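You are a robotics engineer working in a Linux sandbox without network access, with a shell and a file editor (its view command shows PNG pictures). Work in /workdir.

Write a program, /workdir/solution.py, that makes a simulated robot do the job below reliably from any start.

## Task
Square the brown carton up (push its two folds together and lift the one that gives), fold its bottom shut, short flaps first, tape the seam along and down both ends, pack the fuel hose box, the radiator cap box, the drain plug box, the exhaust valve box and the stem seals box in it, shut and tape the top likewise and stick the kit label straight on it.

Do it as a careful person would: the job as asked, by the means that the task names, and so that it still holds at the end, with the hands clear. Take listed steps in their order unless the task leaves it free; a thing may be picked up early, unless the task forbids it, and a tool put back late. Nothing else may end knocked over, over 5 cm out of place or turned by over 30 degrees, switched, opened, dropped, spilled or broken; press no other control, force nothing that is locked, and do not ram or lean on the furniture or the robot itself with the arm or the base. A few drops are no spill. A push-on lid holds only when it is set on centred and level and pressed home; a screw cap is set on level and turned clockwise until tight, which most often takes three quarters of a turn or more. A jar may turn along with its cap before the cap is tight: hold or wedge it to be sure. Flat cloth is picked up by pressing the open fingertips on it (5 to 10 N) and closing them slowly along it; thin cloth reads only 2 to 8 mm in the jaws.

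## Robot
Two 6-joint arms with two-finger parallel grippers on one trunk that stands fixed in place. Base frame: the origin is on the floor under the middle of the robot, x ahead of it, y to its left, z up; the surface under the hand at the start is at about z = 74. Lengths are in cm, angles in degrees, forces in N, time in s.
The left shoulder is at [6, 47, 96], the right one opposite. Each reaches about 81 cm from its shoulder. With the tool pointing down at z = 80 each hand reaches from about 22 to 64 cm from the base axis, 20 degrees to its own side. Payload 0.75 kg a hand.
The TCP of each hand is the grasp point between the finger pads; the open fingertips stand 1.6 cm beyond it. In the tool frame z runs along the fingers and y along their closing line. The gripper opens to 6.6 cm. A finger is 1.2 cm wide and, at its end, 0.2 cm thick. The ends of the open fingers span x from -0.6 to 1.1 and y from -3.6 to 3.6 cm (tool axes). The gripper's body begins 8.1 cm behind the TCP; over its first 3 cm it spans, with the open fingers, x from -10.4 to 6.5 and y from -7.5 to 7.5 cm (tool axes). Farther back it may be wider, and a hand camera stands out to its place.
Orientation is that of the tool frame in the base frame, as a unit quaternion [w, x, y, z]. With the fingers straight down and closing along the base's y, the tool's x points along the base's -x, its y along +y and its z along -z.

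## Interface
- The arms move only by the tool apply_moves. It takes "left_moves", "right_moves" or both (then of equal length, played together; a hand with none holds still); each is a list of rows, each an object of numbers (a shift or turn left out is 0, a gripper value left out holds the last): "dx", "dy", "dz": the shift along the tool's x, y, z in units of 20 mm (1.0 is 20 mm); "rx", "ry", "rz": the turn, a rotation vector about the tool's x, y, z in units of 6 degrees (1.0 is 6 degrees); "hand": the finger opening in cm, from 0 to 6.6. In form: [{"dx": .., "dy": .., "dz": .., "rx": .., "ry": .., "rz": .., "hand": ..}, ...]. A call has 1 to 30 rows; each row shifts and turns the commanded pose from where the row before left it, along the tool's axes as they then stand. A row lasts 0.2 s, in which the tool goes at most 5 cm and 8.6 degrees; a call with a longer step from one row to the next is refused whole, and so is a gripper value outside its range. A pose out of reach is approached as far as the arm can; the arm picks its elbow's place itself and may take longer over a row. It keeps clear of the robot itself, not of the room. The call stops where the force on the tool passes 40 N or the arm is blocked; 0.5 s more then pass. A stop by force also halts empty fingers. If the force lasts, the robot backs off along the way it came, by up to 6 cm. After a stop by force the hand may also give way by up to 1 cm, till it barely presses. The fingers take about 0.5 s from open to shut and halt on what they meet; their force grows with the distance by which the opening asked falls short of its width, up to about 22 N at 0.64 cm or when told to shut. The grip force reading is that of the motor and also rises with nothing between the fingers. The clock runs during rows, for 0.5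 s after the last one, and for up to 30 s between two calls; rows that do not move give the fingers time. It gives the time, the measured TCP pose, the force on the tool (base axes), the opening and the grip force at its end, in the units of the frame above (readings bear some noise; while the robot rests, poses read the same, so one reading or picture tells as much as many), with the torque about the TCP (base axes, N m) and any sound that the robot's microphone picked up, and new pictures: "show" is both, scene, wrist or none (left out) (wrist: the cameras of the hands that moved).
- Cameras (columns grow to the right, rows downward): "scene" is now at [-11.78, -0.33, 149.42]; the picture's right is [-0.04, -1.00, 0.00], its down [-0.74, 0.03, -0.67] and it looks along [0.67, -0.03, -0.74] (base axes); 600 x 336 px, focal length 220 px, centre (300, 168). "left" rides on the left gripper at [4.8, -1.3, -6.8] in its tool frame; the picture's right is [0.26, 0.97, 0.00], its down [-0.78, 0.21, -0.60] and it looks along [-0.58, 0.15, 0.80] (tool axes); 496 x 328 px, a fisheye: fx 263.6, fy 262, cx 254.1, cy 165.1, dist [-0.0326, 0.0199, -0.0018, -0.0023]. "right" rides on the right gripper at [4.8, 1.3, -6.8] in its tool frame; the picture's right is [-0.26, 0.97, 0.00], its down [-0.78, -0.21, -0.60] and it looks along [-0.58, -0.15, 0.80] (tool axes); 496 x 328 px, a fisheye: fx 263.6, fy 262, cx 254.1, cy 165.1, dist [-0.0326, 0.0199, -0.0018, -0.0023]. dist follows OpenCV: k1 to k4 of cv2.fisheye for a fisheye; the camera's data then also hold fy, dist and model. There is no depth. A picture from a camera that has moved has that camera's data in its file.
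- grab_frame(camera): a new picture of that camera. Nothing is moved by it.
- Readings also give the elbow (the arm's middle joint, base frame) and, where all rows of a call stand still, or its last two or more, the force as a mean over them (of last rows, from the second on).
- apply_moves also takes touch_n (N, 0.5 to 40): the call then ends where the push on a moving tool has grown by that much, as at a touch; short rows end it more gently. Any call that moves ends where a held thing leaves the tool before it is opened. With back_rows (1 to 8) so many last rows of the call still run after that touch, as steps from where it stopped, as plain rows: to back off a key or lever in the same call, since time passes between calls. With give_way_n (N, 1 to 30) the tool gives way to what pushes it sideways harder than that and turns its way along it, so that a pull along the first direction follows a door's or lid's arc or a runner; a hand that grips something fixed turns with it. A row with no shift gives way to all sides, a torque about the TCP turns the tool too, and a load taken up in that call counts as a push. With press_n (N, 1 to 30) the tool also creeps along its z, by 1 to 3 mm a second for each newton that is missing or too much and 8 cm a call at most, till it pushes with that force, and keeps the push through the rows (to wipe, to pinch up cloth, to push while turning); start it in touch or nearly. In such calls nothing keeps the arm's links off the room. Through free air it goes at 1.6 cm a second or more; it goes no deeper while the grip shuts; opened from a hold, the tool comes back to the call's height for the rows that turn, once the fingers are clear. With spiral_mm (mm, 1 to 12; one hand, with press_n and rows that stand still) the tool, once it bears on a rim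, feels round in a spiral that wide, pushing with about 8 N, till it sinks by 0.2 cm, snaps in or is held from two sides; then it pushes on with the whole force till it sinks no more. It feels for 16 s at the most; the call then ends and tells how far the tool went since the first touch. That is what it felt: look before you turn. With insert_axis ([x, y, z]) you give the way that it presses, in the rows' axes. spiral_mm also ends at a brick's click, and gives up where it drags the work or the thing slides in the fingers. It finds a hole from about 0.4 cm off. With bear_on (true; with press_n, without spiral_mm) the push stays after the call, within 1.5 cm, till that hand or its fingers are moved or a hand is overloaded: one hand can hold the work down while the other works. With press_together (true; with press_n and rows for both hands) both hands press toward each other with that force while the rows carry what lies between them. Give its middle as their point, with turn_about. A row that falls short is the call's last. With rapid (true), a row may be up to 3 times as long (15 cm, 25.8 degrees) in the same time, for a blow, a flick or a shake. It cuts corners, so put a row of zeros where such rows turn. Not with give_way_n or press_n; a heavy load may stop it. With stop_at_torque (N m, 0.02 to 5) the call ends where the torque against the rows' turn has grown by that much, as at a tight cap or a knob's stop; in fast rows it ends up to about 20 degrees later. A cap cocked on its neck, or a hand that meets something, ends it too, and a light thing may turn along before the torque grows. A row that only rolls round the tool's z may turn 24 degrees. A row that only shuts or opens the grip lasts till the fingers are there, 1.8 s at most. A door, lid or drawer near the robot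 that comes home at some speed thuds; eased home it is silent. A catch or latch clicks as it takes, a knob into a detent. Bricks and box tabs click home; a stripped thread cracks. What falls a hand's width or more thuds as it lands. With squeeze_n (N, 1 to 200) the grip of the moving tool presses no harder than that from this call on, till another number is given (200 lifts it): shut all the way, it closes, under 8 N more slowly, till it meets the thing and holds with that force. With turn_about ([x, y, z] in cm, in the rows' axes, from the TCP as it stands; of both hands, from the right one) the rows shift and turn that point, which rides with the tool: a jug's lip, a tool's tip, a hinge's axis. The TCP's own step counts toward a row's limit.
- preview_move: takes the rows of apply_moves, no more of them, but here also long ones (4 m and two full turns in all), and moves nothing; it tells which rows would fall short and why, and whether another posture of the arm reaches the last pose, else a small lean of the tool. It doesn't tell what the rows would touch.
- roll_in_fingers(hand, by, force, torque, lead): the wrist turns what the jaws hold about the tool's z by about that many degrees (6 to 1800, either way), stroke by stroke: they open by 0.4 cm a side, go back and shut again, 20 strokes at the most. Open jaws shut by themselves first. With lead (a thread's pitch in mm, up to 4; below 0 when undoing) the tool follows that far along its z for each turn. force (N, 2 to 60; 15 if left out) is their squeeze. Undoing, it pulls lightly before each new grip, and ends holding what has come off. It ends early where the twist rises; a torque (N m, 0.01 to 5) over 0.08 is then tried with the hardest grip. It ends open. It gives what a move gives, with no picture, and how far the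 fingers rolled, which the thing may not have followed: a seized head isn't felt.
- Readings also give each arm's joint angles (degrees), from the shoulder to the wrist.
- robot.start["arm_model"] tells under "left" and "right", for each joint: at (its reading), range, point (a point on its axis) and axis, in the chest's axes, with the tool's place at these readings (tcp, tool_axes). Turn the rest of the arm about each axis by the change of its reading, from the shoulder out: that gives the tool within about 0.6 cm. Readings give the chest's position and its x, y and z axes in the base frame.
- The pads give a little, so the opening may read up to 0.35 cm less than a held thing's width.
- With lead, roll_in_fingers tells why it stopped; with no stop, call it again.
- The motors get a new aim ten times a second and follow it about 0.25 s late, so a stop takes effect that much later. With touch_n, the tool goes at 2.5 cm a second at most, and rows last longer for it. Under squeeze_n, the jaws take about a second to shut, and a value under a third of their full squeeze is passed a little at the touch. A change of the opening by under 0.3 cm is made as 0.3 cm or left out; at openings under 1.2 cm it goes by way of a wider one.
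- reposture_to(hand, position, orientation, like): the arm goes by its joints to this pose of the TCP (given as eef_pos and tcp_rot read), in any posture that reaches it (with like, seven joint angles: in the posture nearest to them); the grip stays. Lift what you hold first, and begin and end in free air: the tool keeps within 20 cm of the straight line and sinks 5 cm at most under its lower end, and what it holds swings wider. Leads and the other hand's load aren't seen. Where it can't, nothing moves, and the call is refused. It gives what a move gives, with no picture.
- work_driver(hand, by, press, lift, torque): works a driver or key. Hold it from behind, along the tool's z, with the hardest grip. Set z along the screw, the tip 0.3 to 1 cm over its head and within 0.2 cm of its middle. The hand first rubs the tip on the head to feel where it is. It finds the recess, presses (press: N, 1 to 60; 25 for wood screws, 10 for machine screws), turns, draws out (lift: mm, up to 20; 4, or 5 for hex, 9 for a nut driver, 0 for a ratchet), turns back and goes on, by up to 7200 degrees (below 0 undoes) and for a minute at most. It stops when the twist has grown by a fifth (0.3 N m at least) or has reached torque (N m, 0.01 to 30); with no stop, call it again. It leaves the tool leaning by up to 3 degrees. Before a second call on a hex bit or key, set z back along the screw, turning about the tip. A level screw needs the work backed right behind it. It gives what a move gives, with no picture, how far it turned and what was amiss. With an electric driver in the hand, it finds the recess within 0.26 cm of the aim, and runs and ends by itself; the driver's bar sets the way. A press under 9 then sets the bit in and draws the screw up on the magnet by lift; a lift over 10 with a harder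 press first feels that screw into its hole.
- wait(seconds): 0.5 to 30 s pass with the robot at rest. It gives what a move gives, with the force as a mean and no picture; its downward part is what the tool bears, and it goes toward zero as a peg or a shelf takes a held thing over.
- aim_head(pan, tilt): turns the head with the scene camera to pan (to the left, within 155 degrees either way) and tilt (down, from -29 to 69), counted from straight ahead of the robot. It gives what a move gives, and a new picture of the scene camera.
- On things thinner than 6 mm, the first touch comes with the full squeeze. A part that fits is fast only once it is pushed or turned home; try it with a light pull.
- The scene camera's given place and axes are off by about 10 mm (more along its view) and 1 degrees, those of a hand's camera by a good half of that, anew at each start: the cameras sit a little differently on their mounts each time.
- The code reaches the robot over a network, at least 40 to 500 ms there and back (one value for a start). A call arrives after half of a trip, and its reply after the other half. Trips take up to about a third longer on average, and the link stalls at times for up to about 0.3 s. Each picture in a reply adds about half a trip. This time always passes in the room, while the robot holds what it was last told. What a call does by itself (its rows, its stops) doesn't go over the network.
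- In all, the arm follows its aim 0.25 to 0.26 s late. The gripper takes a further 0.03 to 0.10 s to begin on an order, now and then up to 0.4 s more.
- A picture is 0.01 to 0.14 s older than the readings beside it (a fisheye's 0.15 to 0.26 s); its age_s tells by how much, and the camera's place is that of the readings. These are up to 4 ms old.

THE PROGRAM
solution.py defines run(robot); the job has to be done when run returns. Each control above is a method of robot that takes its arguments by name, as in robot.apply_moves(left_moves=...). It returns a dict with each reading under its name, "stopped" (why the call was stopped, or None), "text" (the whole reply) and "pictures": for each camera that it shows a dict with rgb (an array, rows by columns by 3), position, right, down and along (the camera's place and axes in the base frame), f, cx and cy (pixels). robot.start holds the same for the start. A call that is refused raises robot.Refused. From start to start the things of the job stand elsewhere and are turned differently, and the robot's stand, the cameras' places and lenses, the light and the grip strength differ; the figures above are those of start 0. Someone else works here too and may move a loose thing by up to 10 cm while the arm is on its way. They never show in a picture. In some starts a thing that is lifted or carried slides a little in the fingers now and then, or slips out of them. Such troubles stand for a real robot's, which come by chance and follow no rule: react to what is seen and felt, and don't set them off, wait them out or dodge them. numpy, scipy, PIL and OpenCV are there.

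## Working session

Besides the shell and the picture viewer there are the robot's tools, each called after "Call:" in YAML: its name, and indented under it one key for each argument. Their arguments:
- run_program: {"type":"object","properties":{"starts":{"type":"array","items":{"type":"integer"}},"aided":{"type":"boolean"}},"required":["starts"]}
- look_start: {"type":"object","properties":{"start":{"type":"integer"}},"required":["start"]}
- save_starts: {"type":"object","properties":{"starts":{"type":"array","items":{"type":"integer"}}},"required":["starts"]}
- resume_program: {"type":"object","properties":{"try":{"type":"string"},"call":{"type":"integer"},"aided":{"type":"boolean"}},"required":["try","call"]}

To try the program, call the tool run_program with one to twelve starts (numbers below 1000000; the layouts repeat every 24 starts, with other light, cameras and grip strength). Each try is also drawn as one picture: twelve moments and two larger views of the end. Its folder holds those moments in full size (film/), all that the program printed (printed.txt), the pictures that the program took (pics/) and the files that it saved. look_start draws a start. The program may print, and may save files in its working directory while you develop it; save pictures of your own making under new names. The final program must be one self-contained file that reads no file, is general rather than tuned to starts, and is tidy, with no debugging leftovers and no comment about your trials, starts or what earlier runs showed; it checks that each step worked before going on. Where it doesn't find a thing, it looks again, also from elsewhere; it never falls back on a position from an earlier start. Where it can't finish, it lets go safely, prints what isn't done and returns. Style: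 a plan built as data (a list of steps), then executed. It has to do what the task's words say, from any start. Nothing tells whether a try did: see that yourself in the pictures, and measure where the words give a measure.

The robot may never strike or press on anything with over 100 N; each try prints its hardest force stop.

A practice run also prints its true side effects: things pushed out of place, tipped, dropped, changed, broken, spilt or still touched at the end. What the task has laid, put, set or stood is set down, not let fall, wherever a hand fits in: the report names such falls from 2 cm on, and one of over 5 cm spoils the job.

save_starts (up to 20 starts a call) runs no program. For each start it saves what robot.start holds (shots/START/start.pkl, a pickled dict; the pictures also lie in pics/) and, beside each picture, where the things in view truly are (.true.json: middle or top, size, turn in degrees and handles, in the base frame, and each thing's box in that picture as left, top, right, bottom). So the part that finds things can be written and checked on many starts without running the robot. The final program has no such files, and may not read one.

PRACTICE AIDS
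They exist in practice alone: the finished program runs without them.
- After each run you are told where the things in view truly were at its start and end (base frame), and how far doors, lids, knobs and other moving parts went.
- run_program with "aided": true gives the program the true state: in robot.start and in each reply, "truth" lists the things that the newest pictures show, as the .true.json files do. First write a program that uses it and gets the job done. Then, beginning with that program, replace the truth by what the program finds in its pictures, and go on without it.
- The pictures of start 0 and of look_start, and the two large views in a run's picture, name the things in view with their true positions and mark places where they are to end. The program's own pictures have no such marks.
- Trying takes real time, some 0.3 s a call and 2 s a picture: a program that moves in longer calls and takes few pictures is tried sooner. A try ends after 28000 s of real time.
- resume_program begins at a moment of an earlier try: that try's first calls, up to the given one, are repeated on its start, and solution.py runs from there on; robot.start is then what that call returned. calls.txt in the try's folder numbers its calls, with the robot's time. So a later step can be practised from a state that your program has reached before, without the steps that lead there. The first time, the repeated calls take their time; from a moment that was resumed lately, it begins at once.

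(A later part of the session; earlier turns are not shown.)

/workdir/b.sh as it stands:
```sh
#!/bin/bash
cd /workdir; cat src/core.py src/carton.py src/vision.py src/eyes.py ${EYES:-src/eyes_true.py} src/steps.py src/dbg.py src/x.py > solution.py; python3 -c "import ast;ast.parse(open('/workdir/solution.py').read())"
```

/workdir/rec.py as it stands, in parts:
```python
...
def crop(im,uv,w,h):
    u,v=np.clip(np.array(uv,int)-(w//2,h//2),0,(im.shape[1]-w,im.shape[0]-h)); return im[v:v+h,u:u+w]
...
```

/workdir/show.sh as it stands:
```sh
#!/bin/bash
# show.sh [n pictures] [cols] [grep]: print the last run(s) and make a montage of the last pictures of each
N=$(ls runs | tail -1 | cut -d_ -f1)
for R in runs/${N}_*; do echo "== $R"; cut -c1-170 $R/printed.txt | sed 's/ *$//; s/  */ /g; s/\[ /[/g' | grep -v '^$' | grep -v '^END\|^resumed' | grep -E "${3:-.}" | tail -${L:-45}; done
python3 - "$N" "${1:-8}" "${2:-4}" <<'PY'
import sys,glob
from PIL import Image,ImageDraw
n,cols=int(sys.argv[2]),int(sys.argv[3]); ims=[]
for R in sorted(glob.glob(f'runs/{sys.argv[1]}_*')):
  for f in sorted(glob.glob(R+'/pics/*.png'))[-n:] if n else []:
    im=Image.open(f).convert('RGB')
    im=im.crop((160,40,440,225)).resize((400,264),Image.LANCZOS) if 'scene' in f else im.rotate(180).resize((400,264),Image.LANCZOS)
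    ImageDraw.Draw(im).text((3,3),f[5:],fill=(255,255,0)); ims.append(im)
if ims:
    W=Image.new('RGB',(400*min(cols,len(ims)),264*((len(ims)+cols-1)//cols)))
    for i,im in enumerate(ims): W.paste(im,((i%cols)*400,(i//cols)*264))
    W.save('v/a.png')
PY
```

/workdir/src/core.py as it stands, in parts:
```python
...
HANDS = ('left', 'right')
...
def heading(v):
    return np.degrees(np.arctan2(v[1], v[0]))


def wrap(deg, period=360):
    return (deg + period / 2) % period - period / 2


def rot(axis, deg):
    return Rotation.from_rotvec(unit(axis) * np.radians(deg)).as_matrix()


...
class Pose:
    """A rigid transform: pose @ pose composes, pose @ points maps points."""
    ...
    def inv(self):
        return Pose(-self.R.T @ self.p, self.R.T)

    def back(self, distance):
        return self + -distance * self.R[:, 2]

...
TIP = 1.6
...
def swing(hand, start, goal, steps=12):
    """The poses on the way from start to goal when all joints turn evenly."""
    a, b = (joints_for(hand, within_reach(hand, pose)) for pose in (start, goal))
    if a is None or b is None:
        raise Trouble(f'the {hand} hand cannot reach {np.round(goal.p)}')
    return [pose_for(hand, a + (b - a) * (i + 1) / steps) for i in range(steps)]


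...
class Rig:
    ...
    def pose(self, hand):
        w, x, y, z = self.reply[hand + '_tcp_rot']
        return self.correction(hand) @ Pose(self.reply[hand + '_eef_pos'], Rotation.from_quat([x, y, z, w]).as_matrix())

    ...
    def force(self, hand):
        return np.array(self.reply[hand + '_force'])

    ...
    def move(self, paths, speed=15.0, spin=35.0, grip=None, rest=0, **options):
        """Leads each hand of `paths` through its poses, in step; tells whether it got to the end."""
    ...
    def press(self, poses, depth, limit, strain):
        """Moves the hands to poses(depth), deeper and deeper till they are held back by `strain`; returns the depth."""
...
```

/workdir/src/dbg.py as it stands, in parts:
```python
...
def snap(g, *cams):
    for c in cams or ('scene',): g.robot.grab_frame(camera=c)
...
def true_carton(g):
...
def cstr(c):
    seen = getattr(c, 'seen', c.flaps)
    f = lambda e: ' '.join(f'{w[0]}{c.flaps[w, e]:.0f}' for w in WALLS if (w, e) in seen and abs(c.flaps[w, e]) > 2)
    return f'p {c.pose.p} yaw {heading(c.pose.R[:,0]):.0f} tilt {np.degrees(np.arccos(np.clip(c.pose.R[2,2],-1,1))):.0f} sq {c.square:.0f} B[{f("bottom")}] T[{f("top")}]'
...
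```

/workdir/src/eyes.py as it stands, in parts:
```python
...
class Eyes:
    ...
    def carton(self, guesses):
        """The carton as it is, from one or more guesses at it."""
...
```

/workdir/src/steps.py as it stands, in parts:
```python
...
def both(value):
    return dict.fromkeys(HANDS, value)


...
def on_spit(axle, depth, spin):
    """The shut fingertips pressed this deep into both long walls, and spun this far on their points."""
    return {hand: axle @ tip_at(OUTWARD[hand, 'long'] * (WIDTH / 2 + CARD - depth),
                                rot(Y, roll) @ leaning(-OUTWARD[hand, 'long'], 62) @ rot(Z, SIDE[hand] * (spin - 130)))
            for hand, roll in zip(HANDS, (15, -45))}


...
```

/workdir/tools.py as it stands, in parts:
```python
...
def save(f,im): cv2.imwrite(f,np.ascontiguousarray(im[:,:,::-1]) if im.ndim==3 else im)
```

View /workdir/v/a.png

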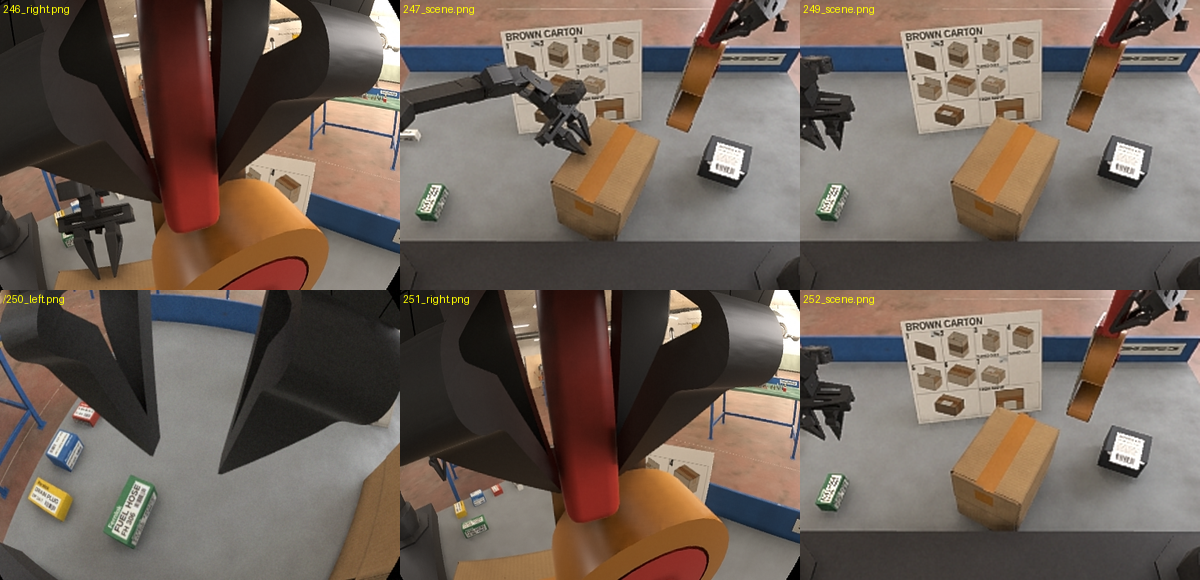

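Call:
run_program:
  starts: [0,1,2,3]
  aided: true

```text
start 0: the program ran to its end; ended at 236 s after 113 calls; force stops 1, the hardest at 40 N; side effects: kit carton back is still touched; kit carton left is still touched; picture: runs/085_start0/film.png
truly, at the start (base frame, cm): brown carton middle [28.2, 3.3, 74.2], turned -86.0 degrees; fuel hose box middle [32.9, 42.8, 76.0], turned -5.0 degrees; brown carton inside top [23.7, 3.0, 82.8], turned -86.0 degrees; radiator cap box middle [38.2, 30.0, 76.0], turned -171.0 degrees; drain plug box middle [27.4, 25.6, 75.3], turned -78.0 degrees; exhaust valve box middle [51.4, -2.0, 75.4], turned -96.0 degrees; stem seals box middle [52.0, 32.1, 75.1], turned -68.0 degrees; kit label middle [43.5, -40.1, 81.5], turned -114.0 degrees; brown carton back top flap middle [38.6, -13.1, 75.2], turned to 0.0 degrees (shut 90.0, open 0.0); brown carton back wall middle [29.2, -13.6, 75.2], turned to 178.0 degrees (shut 90.0, open 0.0); brown carton front top flap middle [37.5, 3.9, 74.2], turned to 0.0 degrees (shut 90.0, open 0.0); brown carton left top flap middle [36.9, 7.4, 74.9], turned to 0.0 degrees (shut 90.0, open 0.0); brown carton left wall middle [28.0, 6.8, 74.9], turned to 2.0 degrees (shut 90.0, open 0.0); brown carton back bottom flap middle [19.9, -14.2, 75.2], turned to 0.0 degrees (shut 90.0, open 0.0); brown carton front bottom flap middle [18.8, 2.7, 74.2], turned to 0.0 degrees (shut 90.0, open 0.0); brown carton left bottom flap middle [19.0, 6.3, 74.9], turned to 0.0 degrees (shut 90.0, open 0.0)
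truly, at the end (base frame, cm): brown carton middle [28.8, 3.4, 74.2], turned -87.0 degrees; fuel hose box middle [32.9, 42.8, 76.0], turned -5.0 degrees; brown carton inside top [24.4, 3.1, 82.8], turned -87.0 degrees; radiator cap box middle [39.0, 60.0, 76.0], turned -180.0 degrees; drain plug box middle [29.1, 60.3, 75.3], turned -90.0 degrees; exhaust valve box middle [56.9, 58.2, 75.4], turned -91.0 degrees; stem seals box middle [48.9, 62.5, 75.1], turned -90.0 degrees; kit label middle [43.5, -40.1, 81.5], turned -114.0 degrees; brown carton left wall middle [28.6, 6.9, 74.9], turned to 2.0 degrees (shut 90.0, open 0.0); brown carton right wall middle [29.9, -17.1, 74.5], turned to 2.0 degrees (shut 90.0, open 0.0); brown carton back wall middle [29.7, -13.6, 75.2], turned to 178.0 degrees (shut 90.0, open 0.0); brown carton left bottom flap middle [19.6, 6.4, 74.9], turned to 0.0 degrees (shut 90.0, open 0.0); brown carton right top flap middle [38.8, -16.6, 74.5], turned to -0.0 degrees (shut 90.0, open 0.0); brown carton left top flap middle [37.6, 7.3, 74.9], turned to 0.0 degrees (shut 90.0, open 0.0); brown carton right bottom flap middle [20.9, -17.6, 74.5], turned to -0.0 degrees (shut 90.0, open 0.0); brown carton back top flap middle [39.1, -13.1, 75.2], turned to 0.0 degrees (shut 90.0, open 0.0)
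truly, parts that move: brown carton back top flap turns from 90 (shut) to 0 (open) degrees: 0 at the start, 0 to 0 on the way, 0 at the end; brown carton back wall turns from 90 (shut) to 0 (open) degrees: 178 at the start, 178 to 178 on the way, 178 at the end; brown carton front top flap turns from 90 (shut) to 0 (open) degrees: 0 at the start, 0 to 0 on the way, 0 at the end; brown carton left top flap turns from 90 (shut) to 0 (open) degrees: 0 at the start, 0 to 0 on the way, 0 at the end; brown carton left wall turns from 90 (shut) to 0 (open) degrees: 2 at the start, 2 to 2 on the way, 2 at the end; brown carton back bottom flap turns from 90 (shut) to 0 (open) degrees: 0 at the start, 0 to 0 on the way, 0 at the end; brown carton front bottom flap turns from 90 (shut) to 0 (open) degrees: 0 at the start, 0 to 0 on the way, 0 at the end; brown carton left bottom flap turns from 90 (shut) to 0 (open) degrees: 0 at the start, 0 to 0 on the way, 0 at the end

start 1: the program ran to its end; ended at 500 s after 249 calls; force stops 1, the hardest at 44 N; side effects: kit carton front bottom is still touched; picture: runs/085_start1/film.png
truly, at the start (base frame, cm): fuel hose box middle [43.6, 32.1, 76.0], turned -37.0 degrees; brown carton inside top [41.0, -3.5, 82.8], turned -104.0 degrees; radiator cap box middle [38.1, 45.1, 76.0], turned 112.0 degrees; drain plug box middle [34.7, 22.9, 75.3], turned 1.0 degrees; exhaust valve box middle [52.3, 15.8, 75.4], turned 106.0 degrees; stem seals box middle [31.3, 31.8, 75.1], turned 11.0 degrees; kit label middle [55.9, -44.1, 81.5], turned -66.0 degrees; brown carton back wall middle [41.4, -21.1, 75.2], turned to 178.0 degrees (shut 90.0, open 0.0); brown carton back bottom flap middle [32.2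, -18.8, 75.2], turned to 0.0 degrees (shut 90.0, open 0.0); brown carton front bottom flap middle [36.3, -2.3, 74.2], turned to 0.0 degrees (shut 90.0, open 0.0); brown carton back top flap middle [50.5, -23.3, 75.2], turned to 0.0 degrees (shut 90.0, open 0.0); brown carton left wall middle [46.2, -1.1, 74.9], turned to 2.0 degrees (shut 90.0, open 0.0); brown carton left bottom flap middle [37.5, 1.0, 74.9], turned to 0.0 degrees (shut 90.0, open 0.0); brown carton front top flap middle [54.5, -6.8, 74.2], turned to 0.0 degrees (shut 90.0, open 0.0); brown carton left top flap middle [54.9, -3.3, 74.9], turned to 0.0 degrees (shut 90.0, open 0.0); red tape gun middle [37.1, -47.2, 76.9], turned 70.0 degrees
truly, at the end (base frame, cm): brown carton middle [32.3, -11.7, 87.6], turned -31.0 degrees; fuel hose box middle [46.4, 55.5, 76.0], turned 0.0 degrees; brown carton inside top [36.7, -4.2, 92.1], turned -31.0 degrees; radiator cap box middle [38.1, 45.1, 76.0], turned 112.0 degrees; drain plug box middle [50.5, 39.7, 75.3], turned 0.0 degrees; exhaust valve box middle [58.6, 53.6, 75.4], turned 89.0 degrees; stem seals box middle [30.6, 55.7, 75.1], turned 0.0 degrees; kit label middle [55.9, -44.1, 81.5], turned -66.0 degrees; brown carton front bottom flap middle [34.5, -7.9, 92.7], turned to 90.3 degrees (shut 90.0, open 0.0); brown carton back bottom flap middle [39.5, -0.8, 92.7], turned to 90.3 degrees (shut 90.0, open 0.0); brown carton back wall middle [41.8, 2.9, 87.6], turned to 92.3 degrees (shut 90.0, open 0.0); brown carton left bottom flap middle [30.2, -0.5, 92.0], turned to 94.4 degrees (shut 90.0, open 0.0); brown carton front top flap middle [32.3, -11.7, 78.3], turned to -0.5 degrees (shut 90.0, open 0.0); brown carton back top flap middle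 [41.7, 2.7, 78.3], turned to 2.3 degrees (shut 90.0, open 0.0); brown carton left wall middle [26.6, 1.9, 87.6], turned to 87.7 degrees (shut 90.0, open 0.0); brown carton left top flap middle [26.6, 1.9, 78.7], turned to -0.0 degrees (shut 90.0, open 0.0)
truly, parts that move: brown carton back wall turns from 90 (shut) to 0 (open) degrees: 178 at the start, 65 to 178 on the way, 92.3 at the end; brown carton back bottom flap turns from 90 (shut) to 0 (open) degrees: 0 at the start, -5.6 to 90.4 on the way, 90.3 at the end; brown carton front bottom flap turns from 90 (shut) to 0 (open) degrees: 0 at the start, -1.5 to 90.4 on the way, 90.3 at the end; brown carton back top flap turns from 90 (shut) to 0 (open) degrees: 0 at the start, -3.8 to 3.1 on the way, 2.3 at the end; brown carton left wall turns from 90 (shut) to 0 (open) degrees: 2 at the start, 2 to 115 on the way, 87.7 at the end; brown carton left bottom flap turns from 90 (shut) to 0 (open) degrees: 0 at the start, -10.6 to 163.8 on the way, 94.4 at the end; brown carton front top flap turns from 90 (shut) to 0 (open) degrees: 0 at the start, -0.7 to 4.5 on the way, -0.5 at the end; brown carton left top flap turns from 90 (shut) to 0 (open) degrees: 0 at the start, 0 to 0 on the way, -0 at the end

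start 2: the program ran to its end; ended at 539 s after 256 calls; force stops 1, the hardest at 42 N; side effects: kit carton is still touched; kit carton back bottom is still touched; kit carton front bottom is still touched; picture: runs/085_start2/film.png
truly, at the start (base frame, cm): brown carton middle [47.2, 3.3, 74.2], turned -96.0 degrees; fuel hose box middle [49.7, 32.6, 76.0], turned -1.0 degrees; brown carton inside top [42.7, 3.8, 82.8], turned -96.0 degrees; radiator cap box middle [42.2, 21.4, 76.0], turned -96.0 degrees; drain plug box middle [32.1, 23.6, 75.3], turned -151.0 degrees; exhaust valve box middle [61.5, 33.3, 75.4], turned -142.0 degrees; stem seals box middle [51.0, 25.0, 75.1], turned 68.0 degrees; kit label middle [58.5, -45.5, 81.5], turned -90.0 degrees; brown carton back bottom flap middle [36.0, -12.6, 75.2], turned to 0.0 degrees (shut 90.0, open 0.0); brown carton back wall middle [45.3, -13.6, 75.2], turned to 178.0 degrees (shut 90.0, open 0.0); brown carton front bottom flap middle [37.8, 4.3, 74.2], turned to 0.0 degrees (shut 90.0, open 0.0); brown carton left bottom flap middle [38.6, 7.8, 74.9], turned to 0.0 degrees (shut 90.0, open 0.0); brown carton left wall middle [47.5, 6.8, 74.9], turned to 2.0 degrees (shut 90.0, open 0.0); brown carton back top flap middle [54.6, -14.6, 75.2], turned to 0.0 degrees (shut 90.0, open 0.0); brown carton left top flap middle [56.5, 5.8, 74.9], turned to 0.0 degrees (shut 90.0, open 0.0); brown carton front top flap middle [56.5, 2.2, 74.2], turned to 0.0 degrees (shut 90.0, open 0.0)
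truly, at the end (base frame, cm): brown carton middle [32.8, -10.4, 87.6], turned -27.0 degrees; fuel hose box middle [57.3, 52.5, 76.0], turned 0.0 degrees; brown carton inside top [36.8, -2.7, 92.0], turned -27.0 degrees; radiator cap box middle [35.3, 52.5, 76.0], turned -90.0 degrees; drain plug box middle [49.2, 62.2, 75.3], turned -180.0 degrees; exhaust valve box middle [35.1, 62.0, 75.4], turned -180.0 degrees; stem seals box middle [45.4, 52.3, 75.1], turned 90.0 degrees; kit label middle [58.5, -45.5, 81.5], turned -90.0 degrees; brown carton back bottom flap middle [39.3, 1.0, 92.6], turned to 90.4 degrees (shut 90.0, open 0.0); brown carton front bottom flap middle [34.8, -6.5, 92.6], turned to 90.4 degrees (shut 90.0, open 0.0); brown carton back wall middle [41.2, 4.8, 87.5], turned to 92.2 degrees (shut 90.0, open 0.0); brown carton left bottom flap middle [29.9, 0.6, 91.7], turned to 97.8 degrees (shut 90.0, open 0.0); brown carton front top flap middle [32.8, -10.6, 78.3], turned to -0.7 degrees (shut 90.0, open 0.0); brown carton left wall middle [26.1, 2.7, 87.6], turned to 87.8 degrees (shut 90.0, open 0.0); brown carton back top flap middle [40.8, 3.9, 78.2], turned to 11.9 degrees (shut 90.0, open 0.0); brown carton left top flap middle [26.1, 2.6, 78.6], turned to -0.0 degrees (shut 90.0, open 0.0)
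truly, parts that move: brown carton back bottom flap turns from 90 (shut) to 0 (open) degrees: 0 at the start, -5.3 to 90.5 on the way, 90.4 at the end; brown carton back wall turns from 90 (shut) to 0 (open) degrees: 178 at the start, 71.3 to 178 on the way, 92.2 at the end; brown carton front bottom flap turns from 90 (shut) to 0 (open) degrees: 0 at the start, -1.5 to 90.5 on the way, 90.4 at the end; brown carton left bottom flap turns from 90 (shut) to 0 (open) degrees: 0 at the start, -10.3 to 166.7 on the way, 97.8 at the end; brown carton left wall turns from 90 (shut) to 0 (open) degrees: 2 at the start, 2 to 108.7 on the way, 87.8 at the end; brown carton back top flap turns from 90 (shut) to 0 (open) degrees: 0 at the start, 0 to 14.6 on the way, 11.9 at the end; brown carton left top flap turns from 90 (shut) to 0 (open) degrees: 0 at the start, 0 to 0 on the way, -0 at the end; brown carton front top flap turns from 90 (shut) to 0 (open) degrees: 0 at the start, -0.7 to 5.3 on the way, -0.7 at the end

start 3: the program ran to its end; ended at 535 s after 247 calls; force stops 1, the hardest at 40 N; side effects: kit carton front bottom is still touched; picture: runs/085_start3/film.png
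truly, at the start (base frame, cm): brown carton middle [38.8, 0.4, 74.2], turned -76.0 degrees; fuel hose box middle [40.0, 21.4, 76.0], turned -174.0 degrees; brown carton inside top [34.5, -0.7, 82.8], turned -76.0 degrees; radiator cap box middle [31.7, 35.6, 76.0], turned 22.0 degrees; drain plug box middle [61.4, 11.3, 75.3], turned 73.0 degrees; exhaust valve box middle [54.6, 27.9, 75.4], turned 59.0 degrees; stem seals box middle [44.1, 43.0, 75.1], turned -155.0 degrees; kit label middle [48.5, -48.3, 81.5], turned -82.0 degrees; brown carton front bottom flap middle [29.7, -1.8, 74.2], turned to 0.0 degrees (shut 90.0, open 0.0); brown carton left bottom flap middle [29.2, 1.7, 74.9], turned to 0.0 degrees (shut 90.0, open 0.0); brown carton back bottom flap middle [33.8, -18.3, 75.2], turned to 0.0 degrees (shut 90.0, open 0.0); brown carton back wall middle [42.9, -16.1, 75.2], turned to 178.0 degrees (shut 90.0, open 0.0); brown carton left wall middle [37.9, 3.8, 74.9], turned to 2.0 degrees (shut 90.0, open 0.0); brown carton front top flap middle [47.9, 2.7, 74.2], turned to 0.0 degrees (shut 90.0, open 0.0); brown carton left top flap middle [46.7, 6.0, 74.9], turned to 0.0 degrees (shut 90.0, open 0.0); brown carton back top flap middle [52.0, -13.8, 75.2], turned to 0.0 degrees (shut 90.0, open 0.0)
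truly, at the end (base frame, cm): brown carton middle [31.0, -11.4, 87.6], turned -32.0 degrees; fuel hose box middle [34.3, 55.7, 76.0], turned 179.0 degrees; brown carton inside top [35.5, -4.0, 92.1], turned -32.0 degrees; radiator cap box middle [31.7, 35.6, 76.0], turned 22.0 degrees; drain plug box middle [56.2, 45.4, 75.3], turned 89.0 degrees; exhaust valve box middle [50.8, 57.5, 75.4], turned -1.0 degrees; stem seals box middle [44.1, 43.0, 75.1], turned -155.0 degrees; kit label middle [48.5, -48.3, 81.5], turned -82.0 degrees; brown carton front bottom flap middle [33.2, -7.8, 92.7], turned to 90.4 degrees (shut 90.0, open 0.0); brown carton back bottom flap middle [38.2, -0.6, 92.7], turned to 90.5 degrees (shut 90.0, open 0.0); brown carton back wall middle [40.4, 3.1, 87.6], turned to 91.6 degrees (shut 90.0, open 0.0); brown carton left bottom flap middle [28.9, -0.1, 91.9], turned to 95.7 degrees (shut 90.0, open 0.0); brown carton front top flap middle [30.9, -11.5, 78.3], turned to -0.9 degrees (shut 90.0, open 0.0); brown carton back top flap middle [40.4, 3.1, 78.3], turned to 0.9 degrees (shut 90.0, open 0.0); brown carton left wall middle [25.3, 2.2, 87.6], turned to 88.4 degrees (shut 90.0, open 0.0); brown carton left top flap middle [25.3, 2.2, 78.7], turned to 0.0 degrees (shut 90.0, open 0.0)
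truly, parts that move: brown carton front bottom flap turns from 90 (shut) to 0 (open) degrees: 0 at the start, -1.5 to 90.5 on the way, 90.4 at the end; brown carton left bottom flap turns from 90 (shut) to 0 (open) degrees: 0 at the start, -10.6 to 164.7 on the way, 95.7 at the end; brown carton back bottom flap turns from 90 (shut) to 0 (open) degrees: 0 at the start, -5.5 to 90.5 on the way, 90.5 at the end; brown carton back wall turns from 90 (shut) to 0 (open) degrees: 178 at the start, 72.5 to 178 on the way, 91.6 at the end; brown carton left wall turns from 90 (shut) to 0 (open) degrees: 2 at the start, 2 to 107.5 on the way, 88.4 at the end; brown carton front top flap turns from 90 (shut) to 0 (open) degrees: 0 at the start, -1 to 5.4 on the way, -0.9 at the end; brown carton left top flap turns from 90 (shut) to 0 (open) degrees: 0 at the start, 0 to 0 on the way, 0 at the end; brown carton back top flap turns from 90 (shut) to 0 (open) degrees: 0 at the start, -0.7 to 1.7 on the way, 0.9 at the end
```

```bash
cd /workdir && L=11 ./show.sh 0 | cut -c1-130; grep -h "break_open" runs/085_start[123]/printed.txt | sed 's/  */ /g' | cut -c1-110; grep -ho "\['.*" runs/085*/printed.txt; cat > last.sh <<'E'
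#!/bin/bash
# last.sh RUN: the last film frame of each try, cropped
python3 - "$@" <<'PY'
import sys,glob
from PIL import Image,ImageDraw
fs=[sorted(glob.glob(d+'/film/*.png'))[-1] for a in sys.argv[1:] for d in sorted(glob.glob(f'/workdir/runs/{a}'+('' if 'start' in a else '*')))]
cols=min(3,len(fs)); W=Image.new('RGB',(420*cols,280*((len(fs)+cols-1)//cols)))
for i,f in enumerate(fs):
    im=Image.open(f).convert('RGB').crop((170,45,470,245)).resize((420,280),Image.LANCZOS); ImageDraw.Draw(im).text((3,3),f[14:25],fill=(255,255,0)); W.paste(im,((i%cols)*420,(i//cols)*280))
W.save('/workdir/v/a.png')
PY
E
chmod +x last.sh; ./last.sh 085_start1 085_start2 085_start3
```

```text
== runs/085_start0
 !! stop at call 57 row 3 (left hand): the held thing left the tool; the commanded p
 !! stop at call 58 ft hand): the held thing left the tool; the commanded pose is no
 EYE box radiator [0.8 -0.3 -0.1 -0.7] 0.78
 EYE box stem seal [0.9 -0.3 -0. -0.5] 0.9
 draw_near:969 l e [0.2 -0.5 0.7] F [5 -6 2] w1.5
 EYE boxes radiator [0.6 -0.3 -0. 9.9] [0.6 0.5]
@105 t227 make room
 T: p [28.7 -5.2 74.7] yaw 94 tilt 90 sq 2 B[] T[] EYE [0.8 -0. -0.1 0.3 0. 0. 0. -0. -0. ] 39.11
 slide_flat:1015 l e [-0. -0.2 0.7] F [-3 11 22] w6.6 r e [0.1 0.1 1.1] F [-5 -14 31] w6.6
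 !! stop at call 111 row 3 (right hand): the force on the tool passed its limit at 40
TROUBLE a move was stopped: stopped in row 3 (right hand): the force on the tool passed its limit at 40 N (the readings are from a
== runs/085_start1
 tape_seam:1233 l e [0. -0.6 2.6] F [4 -3 17] w3.0
 tape_seam:1234 r e [-0.4 0. -0.2] F [4 -10 -6] w2.2 heard: snap
 gun at [17.3 -1.4 1.6] eye [0.2 0.8 0.2] hold [3.3 18. -0.4] -39 0.53
 gun at [-10.7 11.2 7.8] eye [-0.7 0.5 -0.4] hold [3.3 18.7 -0.2] -39 0.54
 T: p [36.3 -5.9 87.6] yaw 150 tilt 180 sq 88 B[f90 b90 l94] T[]
@231 t451 tape the bottom
@238 t476 lay the tape gun down
 T: p [36.3 -5.9 87.6] yaw 150 tilt 180 sq 88 B[f90 b90 l94] T[f2]
 turn_over:1274 l e [1. 0.8 0.1] F [-2 11 2] w0.0 r e [-0.5 -0.4 -0.4] F [-7 -11 2] w0.0
 !! stop at call 247 row 10 (right hand): the force on the tool passed its limit at 4
TROUBLE a move was stopped: stopped in row 10 (right hand): the force on the tool passed its limit at 44 N (the readings are from 
== runs/085_start2
 tape_seam:1236 r e [-1. 0.3 -0.1] F [-6 4 -2] w2.2 heard: rip
 tape_seam:1237 r e [0. 0.2 0.5] F [-1 1 -6] w2.2 heard: snap
 gun at [-10.1 11.9 8. ] eye [-0.7 0.8 0.1] hold [3.2 17.8 -0.1] -58 0.45
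 T: p [35.6 -5.3 87.6] yaw 153 tilt 180 sq 88 B[f90 b90 l98] T[]
@237 t489 tape the bottom
@244 t514 lay the tape gun down
 T: p [35.6 -5.3 87.6] yaw 153 tilt 180 sq 88 B[f90 b90 l98] T[]
 turn_over:1274 l e [1. 0.9 -0.1] F [-2 12 3] w0.0 r e [-0.3 -0.3 -0.4] F [-8 -11 3] w0.0
 turn_over:1274 l e [1.5 1.3 -0.1] F [0 14 2] w0.0 r e [-0.3 -0.4 -0.5] F [-9 -14 3] w0.0
 !! stop at call 254 row 11 (right hand): the force on the tool passed its limit at 4
TROUBLE a move was stopped: stopped in row 11 (right hand): the force on the tool passed its limit at 42 N (the readings are from 
== runs/085_start3
 tape_seam:1236 r e [-0.9 0. -0.1] F [-6 3 -2] w2.2 heard: rip
 tape_seam:1237 r e [0. -0.1 0.1] F [1 1 -6] w2.2 heard: snap
 gun at [-11.9 10.9 6.9] eye [0.1 0.2 0.7] hold [3.4 18.3 -0.6] -54 0.53
 T: p [35.1 -5.8 87.6] yaw 149 tilt 180 sq 88 B[f90 b90 l96] T[]
@228 t483 tape the bottom
@235 t509 lay the tape gun down
 T: p [35.1 -5.8 87.6] yaw 149 tilt 180 sq 88 B[f90 b90 l96] T[]
 turn_over:1274 l e [0.9 0.7 -0.3] F [0 12 2] w0.0 r e [-0.3 -0.5 -0.3] F [-7 -11 3] w0.0
 turn_over:1274 l e [1.4 1.1 -0.2] F [1 13 2] w0.0 r e [-0.4 -0.5 -0.5] F [-9 -13 2] w0.0
 !! stop at call 245 row 9 (right hand): the force on the tool passed its limit at 40
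TROUBLE a move was stopped: stopped in row 9 (right hand): the force on the tool passed its limit at 40 N (the readings are from a
 break_open:1043 l e [ 0.4 1.2 -0.1] F [-1 11 15] w6.6 r e [ 0.8 -1.2 0.1] F [ -5 -15 9] w3.5 
 break_open:1047 l e [ 0.3 0.7 -0.1] F [0 8 0] w6.6 r e [ 0.7 -0.4 1.5] F [ -6 -12 11] w3.5 
 break_open:1043 l e [0.1 0.5 0.1] F [-1 5 7] w6.6 r e [ 0.7 -1.2 0.1] F [ -4 -11 6] w3.5 
 break_open:1047 l e [ 0.2 0.4 -0.1] F [0 3 0] w6.6 r e [ 0.6 -0. 1.5] F [-4 -7 9] w3.5 
 break_open:1043 l e [0.3 0.5 0. ] F [2 4 4] w6.6 r e [ 0.6 -1.2 0.1] F [ -6 -14 8] w3.5 
 break_open:1043 l e [0.7 1.1 0. ] F [ 3 9 13] w6.6 r e [ 0.7 -1.3 0.1] F [ -4 -14 7] w3.5 
 break_open:1047 l e [0.3 0.7 0. ] F [1 7 1] w6.6 r e [ 0.6 -0.2 1.7] F [ -5 -10 11] w3.5 
['slide_flat:1016', '_traced:1597', '_traced2:1604', 'move:285', 'require:24']
['turn_over:1277', 'press:296', '_traced:1597', '_traced2:1604', 'move:285', 'require:24']
['turn_over:1277', 'press:296', '_traced:1597', '_traced2:1604', 'move:285', 'require:24']
['turn_over:1277', 'press:296', '_traced:1597', '_traced2:1604', 'move:285', 'require:24']
```

View /workdir/v/a.png

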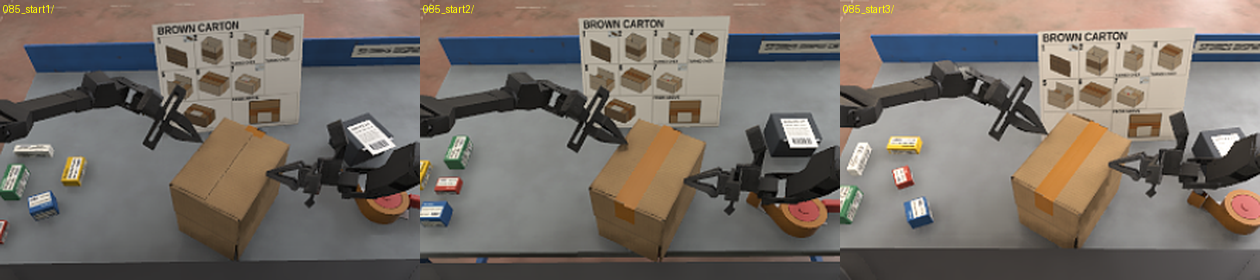

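```bash
cd /workdir && grep -A14 "take the tape gun" runs/085_start1/printed.txt | sed 's/  */ /g' | cut -c1-110; cat > src/x.py <<'E'
TRACE = {'turn_over': 1}
E
./b.sh
```

```text
@206 t401 take the tape gun
 gun at [-18. -3.5 3.4] eye [ 0.4 -0.1 0.5] hold [ 3.3 17.7 -0.4] -38 0.61
 gun at [-16.1 -0.6 -5.1] eye [0.1 0.7 0.4] hold [ 3.3 17.8 -0.4] -38 0.65
 tape_seam:1228 r e [-0.2 -0.1 0. ] F [10 5 1] w2.2 heard: rip 
 gun at [-11.2 -0.3 2.2] eye [0.7 1. 0.7] hold [ 3.4 17.8 -0.5] -40 0.59
 tape_seam:1230 r e [-0. -0.2 1.2] F [6 4 5] w2.2 heard: rip 
 tape_seam:1233 l e [ 0. -0.6 2.6] F [ 4 -3 17] w3.0 
 tape_seam:1234 r e [-0.4 0. -0.2] F [ 4 -10 -6] w2.2 heard: snap 
 gun at [17.3 -1.4 1.6] eye [0.2 0.8 0.2] hold [ 3.3 18. -0.4] -39 0.53
 gun at [-10.7 11.2 7.8] eye [-0.7 0.5 -0.4] hold [ 3.3 18.7 -0.2] -39 0.54
 T: p [36.3 -5.9 87.6] yaw 150 tilt 180 sq 88 B[f90 b90 l94] T[] 
@231 t451 tape the bottom
@238 t476 lay the tape gun down
 T: p [36.3 -5.9 87.6] yaw 150 tilt 180 sq 88 B[f90 b90 l94] T[f2] 
 turn_over:1274 l e [1. 0.8 0.1] F [-2 11 2] w0.0 r e [-0.5 -0.4 -0.4] F [ -7 -11 2] w0.0 
```

Call:
resume_program:
  try: "085_start2"
  call: 244
  aided: true

```text
start 2: the program ran to its end; ended at 557 s after 48 calls; force stops 1, the hardest at 41 N; side effects: kit carton is still touched; kit carton back bottom is still touched; kit carton front bottom is still touched; picture: runs/086_start2/film.png
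truly, at the start (base frame, cm): brown carton middle [47.2, 3.3, 74.2], turned -96.0 degrees; fuel hose box middle [49.7, 32.6, 76.0], turned -1.0 degrees; brown carton inside top [42.7, 3.8, 82.8], turned -96.0 degrees; radiator cap box middle [42.2, 21.4, 76.0], turned -96.0 degrees; drain plug box middle [32.1, 23.6, 75.3], turned -151.0 degrees; exhaust valve box middle [61.5, 33.3, 75.4], turned -142.0 degrees; stem seals box middle [51.0, 25.0, 75.1], turned 68.0 degrees; kit label middle [58.5, -45.5, 81.5], turned -90.0 degrees; brown carton back bottom flap middle [36.0, -12.6, 75.2], turned to 0.0 degrees (shut 90.0, open 0.0); brown carton back wall middle [45.3, -13.6, 75.2], turned to 178.0 degrees (shut 90.0, open 0.0); brown carton front bottom flap middle [37.8, 4.3, 74.2], turned to 0.0 degrees (shut 90.0, open 0.0); brown carton left bottom flap middle [38.6, 7.8, 74.9], turned to 0.0 degrees (shut 90.0, open 0.0); brown carton left wall middle [47.5, 6.8, 74.9], turned to 2.0 degrees (shut 90.0, open 0.0); brown carton back top flap middle [54.6, -14.6, 75.2], turned to 0.0 degrees (shut 90.0, open 0.0); brown carton left top flap middle [56.5, 5.8, 74.9], turned to 0.0 degrees (shut 90.0, open 0.0); brown carton front top flap middle [56.5, 2.2, 74.2], turned to 0.0 degrees (shut 90.0, open 0.0)
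truly, at the end (base frame, cm): brown carton middle [32.7, -10.6, 87.6], turned -27.0 degrees; fuel hose box middle [57.3, 52.5, 76.0], turned 0.0 degrees; brown carton inside top [36.6, -2.8, 92.0], turned -27.0 degrees; radiator cap box middle [35.3, 52.5, 76.0], turned -90.0 degrees; drain plug box middle [49.2, 62.2, 75.3], turned -180.0 degrees; exhaust valve box middle [35.1, 62.0, 75.4], turned -180.0 degrees; stem seals box middle [45.4, 52.3, 75.1], turned 90.0 degrees; kit label middle [58.5, -45.5, 81.5], turned -90.0 degrees; brown carton back bottom flap middle [39.2, 0.8, 92.6], turned to 90.4 degrees (shut 90.0, open 0.0); brown carton front bottom flap middle [34.7, -6.7, 92.6], turned to 90.4 degrees (shut 90.0, open 0.0); brown carton back wall middle [41.1, 4.7, 87.5], turned to 92.2 degrees (shut 90.0, open 0.0); brown carton left bottom flap middle [29.8, 0.5, 91.7], turned to 97.8 degrees (shut 90.0, open 0.0); brown carton front top flap middle [32.7, -10.6, 78.3], turned to 0.3 degrees (shut 90.0, open 0.0); brown carton back top flap middle [40.7, 3.9, 78.2], turned to 11.0 degrees (shut 90.0, open 0.0); brown carton left wall middle [26.0, 2.5, 87.6], turned to 87.8 degrees (shut 90.0, open 0.0); brown carton left top flap middle [26.0, 2.5, 78.6], turned to -0.0 degrees (shut 90.0, open 0.0)
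truly, parts that move: brown carton back bottom flap turns from 90 (shut) to 0 (open) degrees: 0 at the start, -5.3 to 90.5 on the way, 90.4 at the end; brown carton back wall turns from 90 (shut) to 0 (open) degrees: 178 at the start, 71.3 to 178 on the way, 92.2 at the end; brown carton front bottom flap turns from 90 (shut) to 0 (open) degrees: 0 at the start, -1.5 to 90.5 on the way, 90.4 at the end; brown carton left bottom flap turns from 90 (shut) to 0 (open) degrees: 0 at the start, -10.3 to 166.7 on the way, 97.8 at the end; brown carton left wall turns from 90 (shut) to 0 (open) degrees: 2 at the start, 2 to 108.7 on the way, 87.8 at the end; brown carton back top flap turns from 90 (shut) to 0 (open) degrees: 0 at the start, -2.7 to 12.4 on the way, 11 at the end; brown carton left top flap turns from 90 (shut) to 0 (open) degrees: 0 at the start, 0 to 0 on the way, -0 at the end; brown carton front top flap turns from 90 (shut) to 0 (open) degrees: 0 at the start, -0.6 to 4.6 on the way, 0.3 at the end
```

```bash
cd /workdir && L=14 ./show.sh 9 3 | cut -c1-130
```

```text
== runs/086_start2
 T: p [35.6 -5.3 87.6] yaw 153 tilt 180 sq 88 B[f90 b90 l98] T[]
#273 l[-0.2 0. 0.3] r[-0.1 -0. 0.1] p [35.6 -5.2 87.6] yaw 153 tilt 180 sq 88 B[f90 b90 l98] T[]
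#275 l[1.1 0.9 -0. ] r[-0.3 -0.2 -0.4] p [35.8 -4.9 87.6] yaw 154 tilt 180 sq 88 B[f90 b90 l98] T[]
 turn_over:1274 l e [1.1 0.9 -0. ] F [-1 12 2] w0.0 r e [-0.3 -0.2 -0.4] F [-7 -11 3] w0.0
#277 l[1.4 1.2 -0.1] r[-0.4 -0.4 -0.5] p [35.9 -4.8 87.6] yaw 153 tilt 180 sq 88 B[f90 b90 l98] T[]
 turn_over:1274 l e [1.4 1.2 -0.1] F [0 15 2] w0.0 r e [-0.4 -0.4 -0.5] F [-10 -14 3] w0.0
#279 l[0.1 -0. 0.1] r[0. 0.1 0. ] p [36. -4.8 87.6] yaw 154 tilt 180 sq 88 B[f90 b90 l98] T[]
#281 l[0.2 0. 0.2] r[0.1 0.2 0.2] p [36. -4.8 87.6] yaw 154 tilt 180 sq 88 B[f90 b90 l98] T[]
#283 l[0.2 0.1 0.2] r[0. 0.1 0. ] p [36. -4.8 87.6] yaw 154 tilt 180 sq 88 B[f90 b90 l98] T[]
#285 l[0.2 0.1 0.2] r[-0. 0.2 0. ] p [36. -4.8 87.6] yaw 154 tilt 180 sq 88 B[f90 b90 l98] T[]
#287 l[0.2 0. 0.2] r[-0. 0.2 0. ] p [36. -4.8 87.6] yaw 154 tilt 180 sq 88 B[f90 b90 l98] T[]
#289 l[0.3 0. 0.1] r[-0. 0.2 -0. ] p [36. -4.8 87.6] yaw 154 tilt 180 sq 88 B[f90 b90 l98] T[]
 !! stop at call 290 row 10 (right hand): the force on the tool passed its limit at 4
TROUBLE a move was stopped: stopped in row 10 (right hand): the force on the tool passed its limit at 41 N (the readings are from 
```

View /workdir/v/a.png

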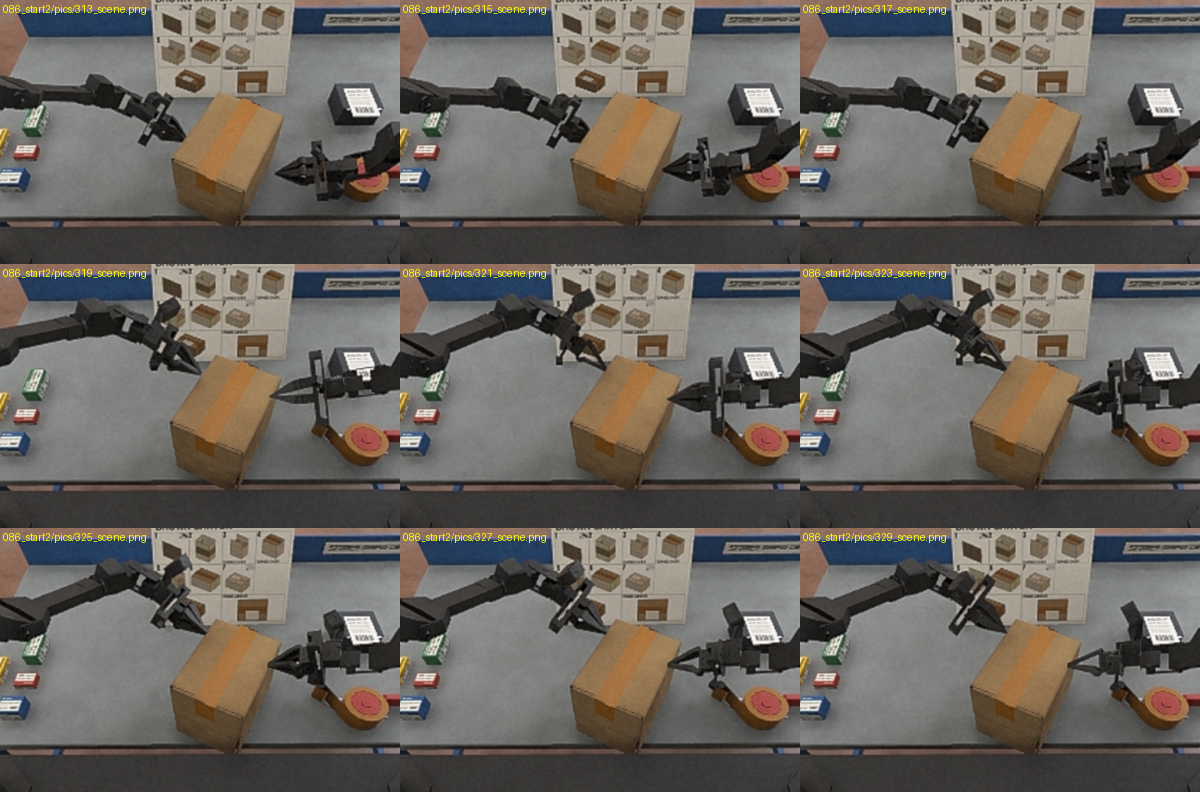

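```bash
cd /workdir && grep -B2 -A6 "turn_over" runs/081_start6/printed.txt | sed 's/  */ /g' | cut -c1-120 | head -12; cat > src/x.py <<'E'
UNTIL='turn the carton over'
def extra(job):
    rig=job.rig; pose=job.carton.pose
    here=Pose(pose @ (4.3 * Z), rot(Z, 145 + wrap(heading(pose.R[:, 1]) - 55, 180))) @ Pose(1.2 * pose.R[2, 2] * X)
    rig.move({hand: swing(hand, rig.aim[hand], pose + 6 * Z) for hand, pose in on_spit(here, -6, 0).items()}, grip=both(0))
    rig.move(on_spit(here, -3, 0))
    depth = rig.press(lambda depth: on_spit(here, depth, 0), 0.5, 3, 1); print(depth)
    for z in (0,1,2,3,5,7,9):
        rig.move(on_spit(here + z * Z, depth, 3*z), speed=4); snap(rig,'scene','right'); c=true_carton(rig)
        print(z,[c.pose.inv()@rig.pose(h).back(-TIP).p for h in HANDS],rig.force('left'),cstr(c)[:50])
E
./b.sh
```

```text
@170 t333 lay the tape gun down
 T: p [35.5 -6.3 87.6] yaw 155 tilt 180 sq 88 B[f91 r107 b91 l107] T[b-5]
 turn_over:814 l e [ 0.8 1. -0.6] F [ 0 13 2] w0.0 r e [-0. -0.5 0. ] F [ -6 -14 7] w0.0 
 turn_over:814 l e [ 1.2 1.3 -0.6] F [ 0 16 2] w0.0 r e [-0. -0.7 -0. ] F [ -8 -18 6] w0.0 
 turn_over:815 l e [ 1.2 1.1 -1.1] F [ 4 9 -4] w0.0 r e [ 0.1 -0.4 -0.3] F [ -3 -10 -3] w0.0 
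 turn_over:816 l e [ 1.6 1.4 -0.8] F [ 5 8 -1] w0.0 r e [-0.2 -0.2 -0.5] F [-4 -5 -1] w0.0 
 turn_over:817 l e [ 1.4 1.4 -0.7] F [ 8 11 1] w0.0 r e [-0.3 -0.3 -0.4] F [-4 -9 3] w0.0 
 turn_over:817 l e [ 1.3 1.4 -0.8] F [ 3 10 1] w0.0 r e [-0.4 -0.3 -0.4] F [ -5 -10 3] w0.0 
 turn_over:817 l e [ 1.2 1.4 -0.6] F [ 2 10 2] w0.0 r e [-0.5 -0.4 -0.5] F [ -7 -11 5] w0.0 
 turn_over:817 l e [ 1.2 1.5 -0.7] F [ 0 11 2] w0.0 r e [-0.5 -0.4 -0.5] F [ -7 -11 3] w0.0 
 turn_over:817 l e [ 1.3 1.4 -0.6] F [-1 12 2] w0.0 r e [-0.5 -0.4 -0.5] F [ -6 -10 5] w0.0 
 turn_over:817 l e [ 1.3 1.4 -0.5] F [ 1 12 2] w0.0 r e [-0.4 -0.4 -0.5] F [ -6 -11 4] w0.0 
```

Call:
resume_program:
  try: "085_start2"
  call: 244
  aided: true

```text
start 2: the program ran to its end; ended at 536 s after 25 calls; force stops 0; side effects: kit carton is still touched; kit carton back is still touched; picture: runs/087_start2/film.png
truly, at the start (base frame, cm): brown carton middle [47.2, 3.3, 74.2], turned -96.0 degrees; fuel hose box middle [49.7, 32.6, 76.0], turned -1.0 degrees; brown carton inside top [42.7, 3.8, 82.8], turned -96.0 degrees; radiator cap box middle [42.2, 21.4, 76.0], turned -96.0 degrees; drain plug box middle [32.1, 23.6, 75.3], turned -151.0 degrees; exhaust valve box middle [61.5, 33.3, 75.4], turned -142.0 degrees; stem seals box middle [51.0, 25.0, 75.1], turned 68.0 degrees; kit label middle [58.5, -45.5, 81.5], turned -90.0 degrees; brown carton back bottom flap middle [36.0, -12.6, 75.2], turned to 0.0 degrees (shut 90.0, open 0.0); brown carton back wall middle [45.3, -13.6, 75.2], turned to 178.0 degrees (shut 90.0, open 0.0); brown carton front bottom flap middle [37.8, 4.3, 74.2], turned to 0.0 degrees (shut 90.0, open 0.0); brown carton left bottom flap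 middle [38.6, 7.8, 74.9], turned to 0.0 degrees (shut 90.0, open 0.0); brown carton left wall middle [47.5, 6.8, 74.9], turned to 2.0 degrees (shut 90.0, open 0.0); brown carton back top flap middle [54.6, -14.6, 75.2], turned to 0.0 degrees (shut 90.0, open 0.0); brown carton left top flap middle [56.5, 5.8, 74.9], turned to 0.0 degrees (shut 90.0, open 0.0); brown carton front top flap middle [56.5, 2.2, 74.2], turned to 0.0 degrees (shut 90.0, open 0.0)
truly, at the end (base frame, cm): brown carton middle [31.6, -12.2, 87.6], turned -28.0 degrees; fuel hose box middle [57.3, 52.5, 76.0], turned 0.0 degrees; brown carton inside top [35.7, -4.5, 92.1], turned -28.0 degrees; radiator cap box middle [35.3, 52.5, 76.0], turned -90.0 degrees; drain plug box middle [49.2, 62.2, 75.3], turned -180.0 degrees; exhaust valve box middle [35.1, 62.0, 75.4], turned -180.0 degrees; stem seals box middle [45.4, 52.3, 75.1], turned 90.0 degrees; kit label middle [58.5, -45.5, 81.5], turned -90.0 degrees; brown carton back wall middle [40.3, 2.9, 87.6], turned to 92.3 degrees (shut 90.0, open 0.0); brown carton back bottom flap middle [38.3, -1.0, 92.7], turned to 90.4 degrees (shut 90.0, open 0.0); brown carton front bottom flap middle [33.6, -8.4, 92.7], turned to 90.4 degrees (shut 90.0, open 0.0); brown carton right bottom flap middle [43.0, -8.2, 91.8], turned to 96.5 degrees (shut 90.0, open 0.0); brown carton left bottom flap middle [28.9, -1.1, 91.7], turned to 97.9 degrees (shut 90.0, open 0.0); brown carton front top flap middle [31.7, -12.1, 78.3], turned to 1.0 degrees (shut 90.0, open 0.0); brown carton back top flap middle [40.3, 2.8, 78.3], turned to 0.9 degrees (shut 90.0, open 0.0); brown carton right wall middle [46.7, -10.4, 87.6], turned to 87.7 degrees (shut 90.0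, open 0.0)
truly, parts that move: brown carton back bottom flap turns from 90 (shut) to 0 (open) degrees: 0 at the start, 0 to 90.4 on the way, 90.4 at the end; brown carton back wall turns from 90 (shut) to 0 (open) degrees: 178 at the start, 92.2 to 178 on the way, 92.3 at the end; brown carton front bottom flap turns from 90 (shut) to 0 (open) degrees: 0 at the start, 0 to 90.4 on the way, 90.4 at the end; brown carton left bottom flap turns from 90 (shut) to 0 (open) degrees: 0 at the start, 0 to 98 on the way, 97.9 at the end; brown carton left wall turns from 90 (shut) to 0 (open) degrees: 2 at the start, 2 to 87.8 on the way, 87.8 at the end; brown carton back top flap turns from 90 (shut) to 0 (open) degrees: 0 at the start, 0 to 1.6 on the way, 0.9 at the end; brown carton left top flap turns from 90 (shut) to 0 (open) degrees: 0 at the start, 0 to 0 on the way, -0 at the end; brown carton front top flap turns from 90 (shut) to 0 (open) degrees: 0 at the start, 0 to 1.4 on the way, 1 at the end
```

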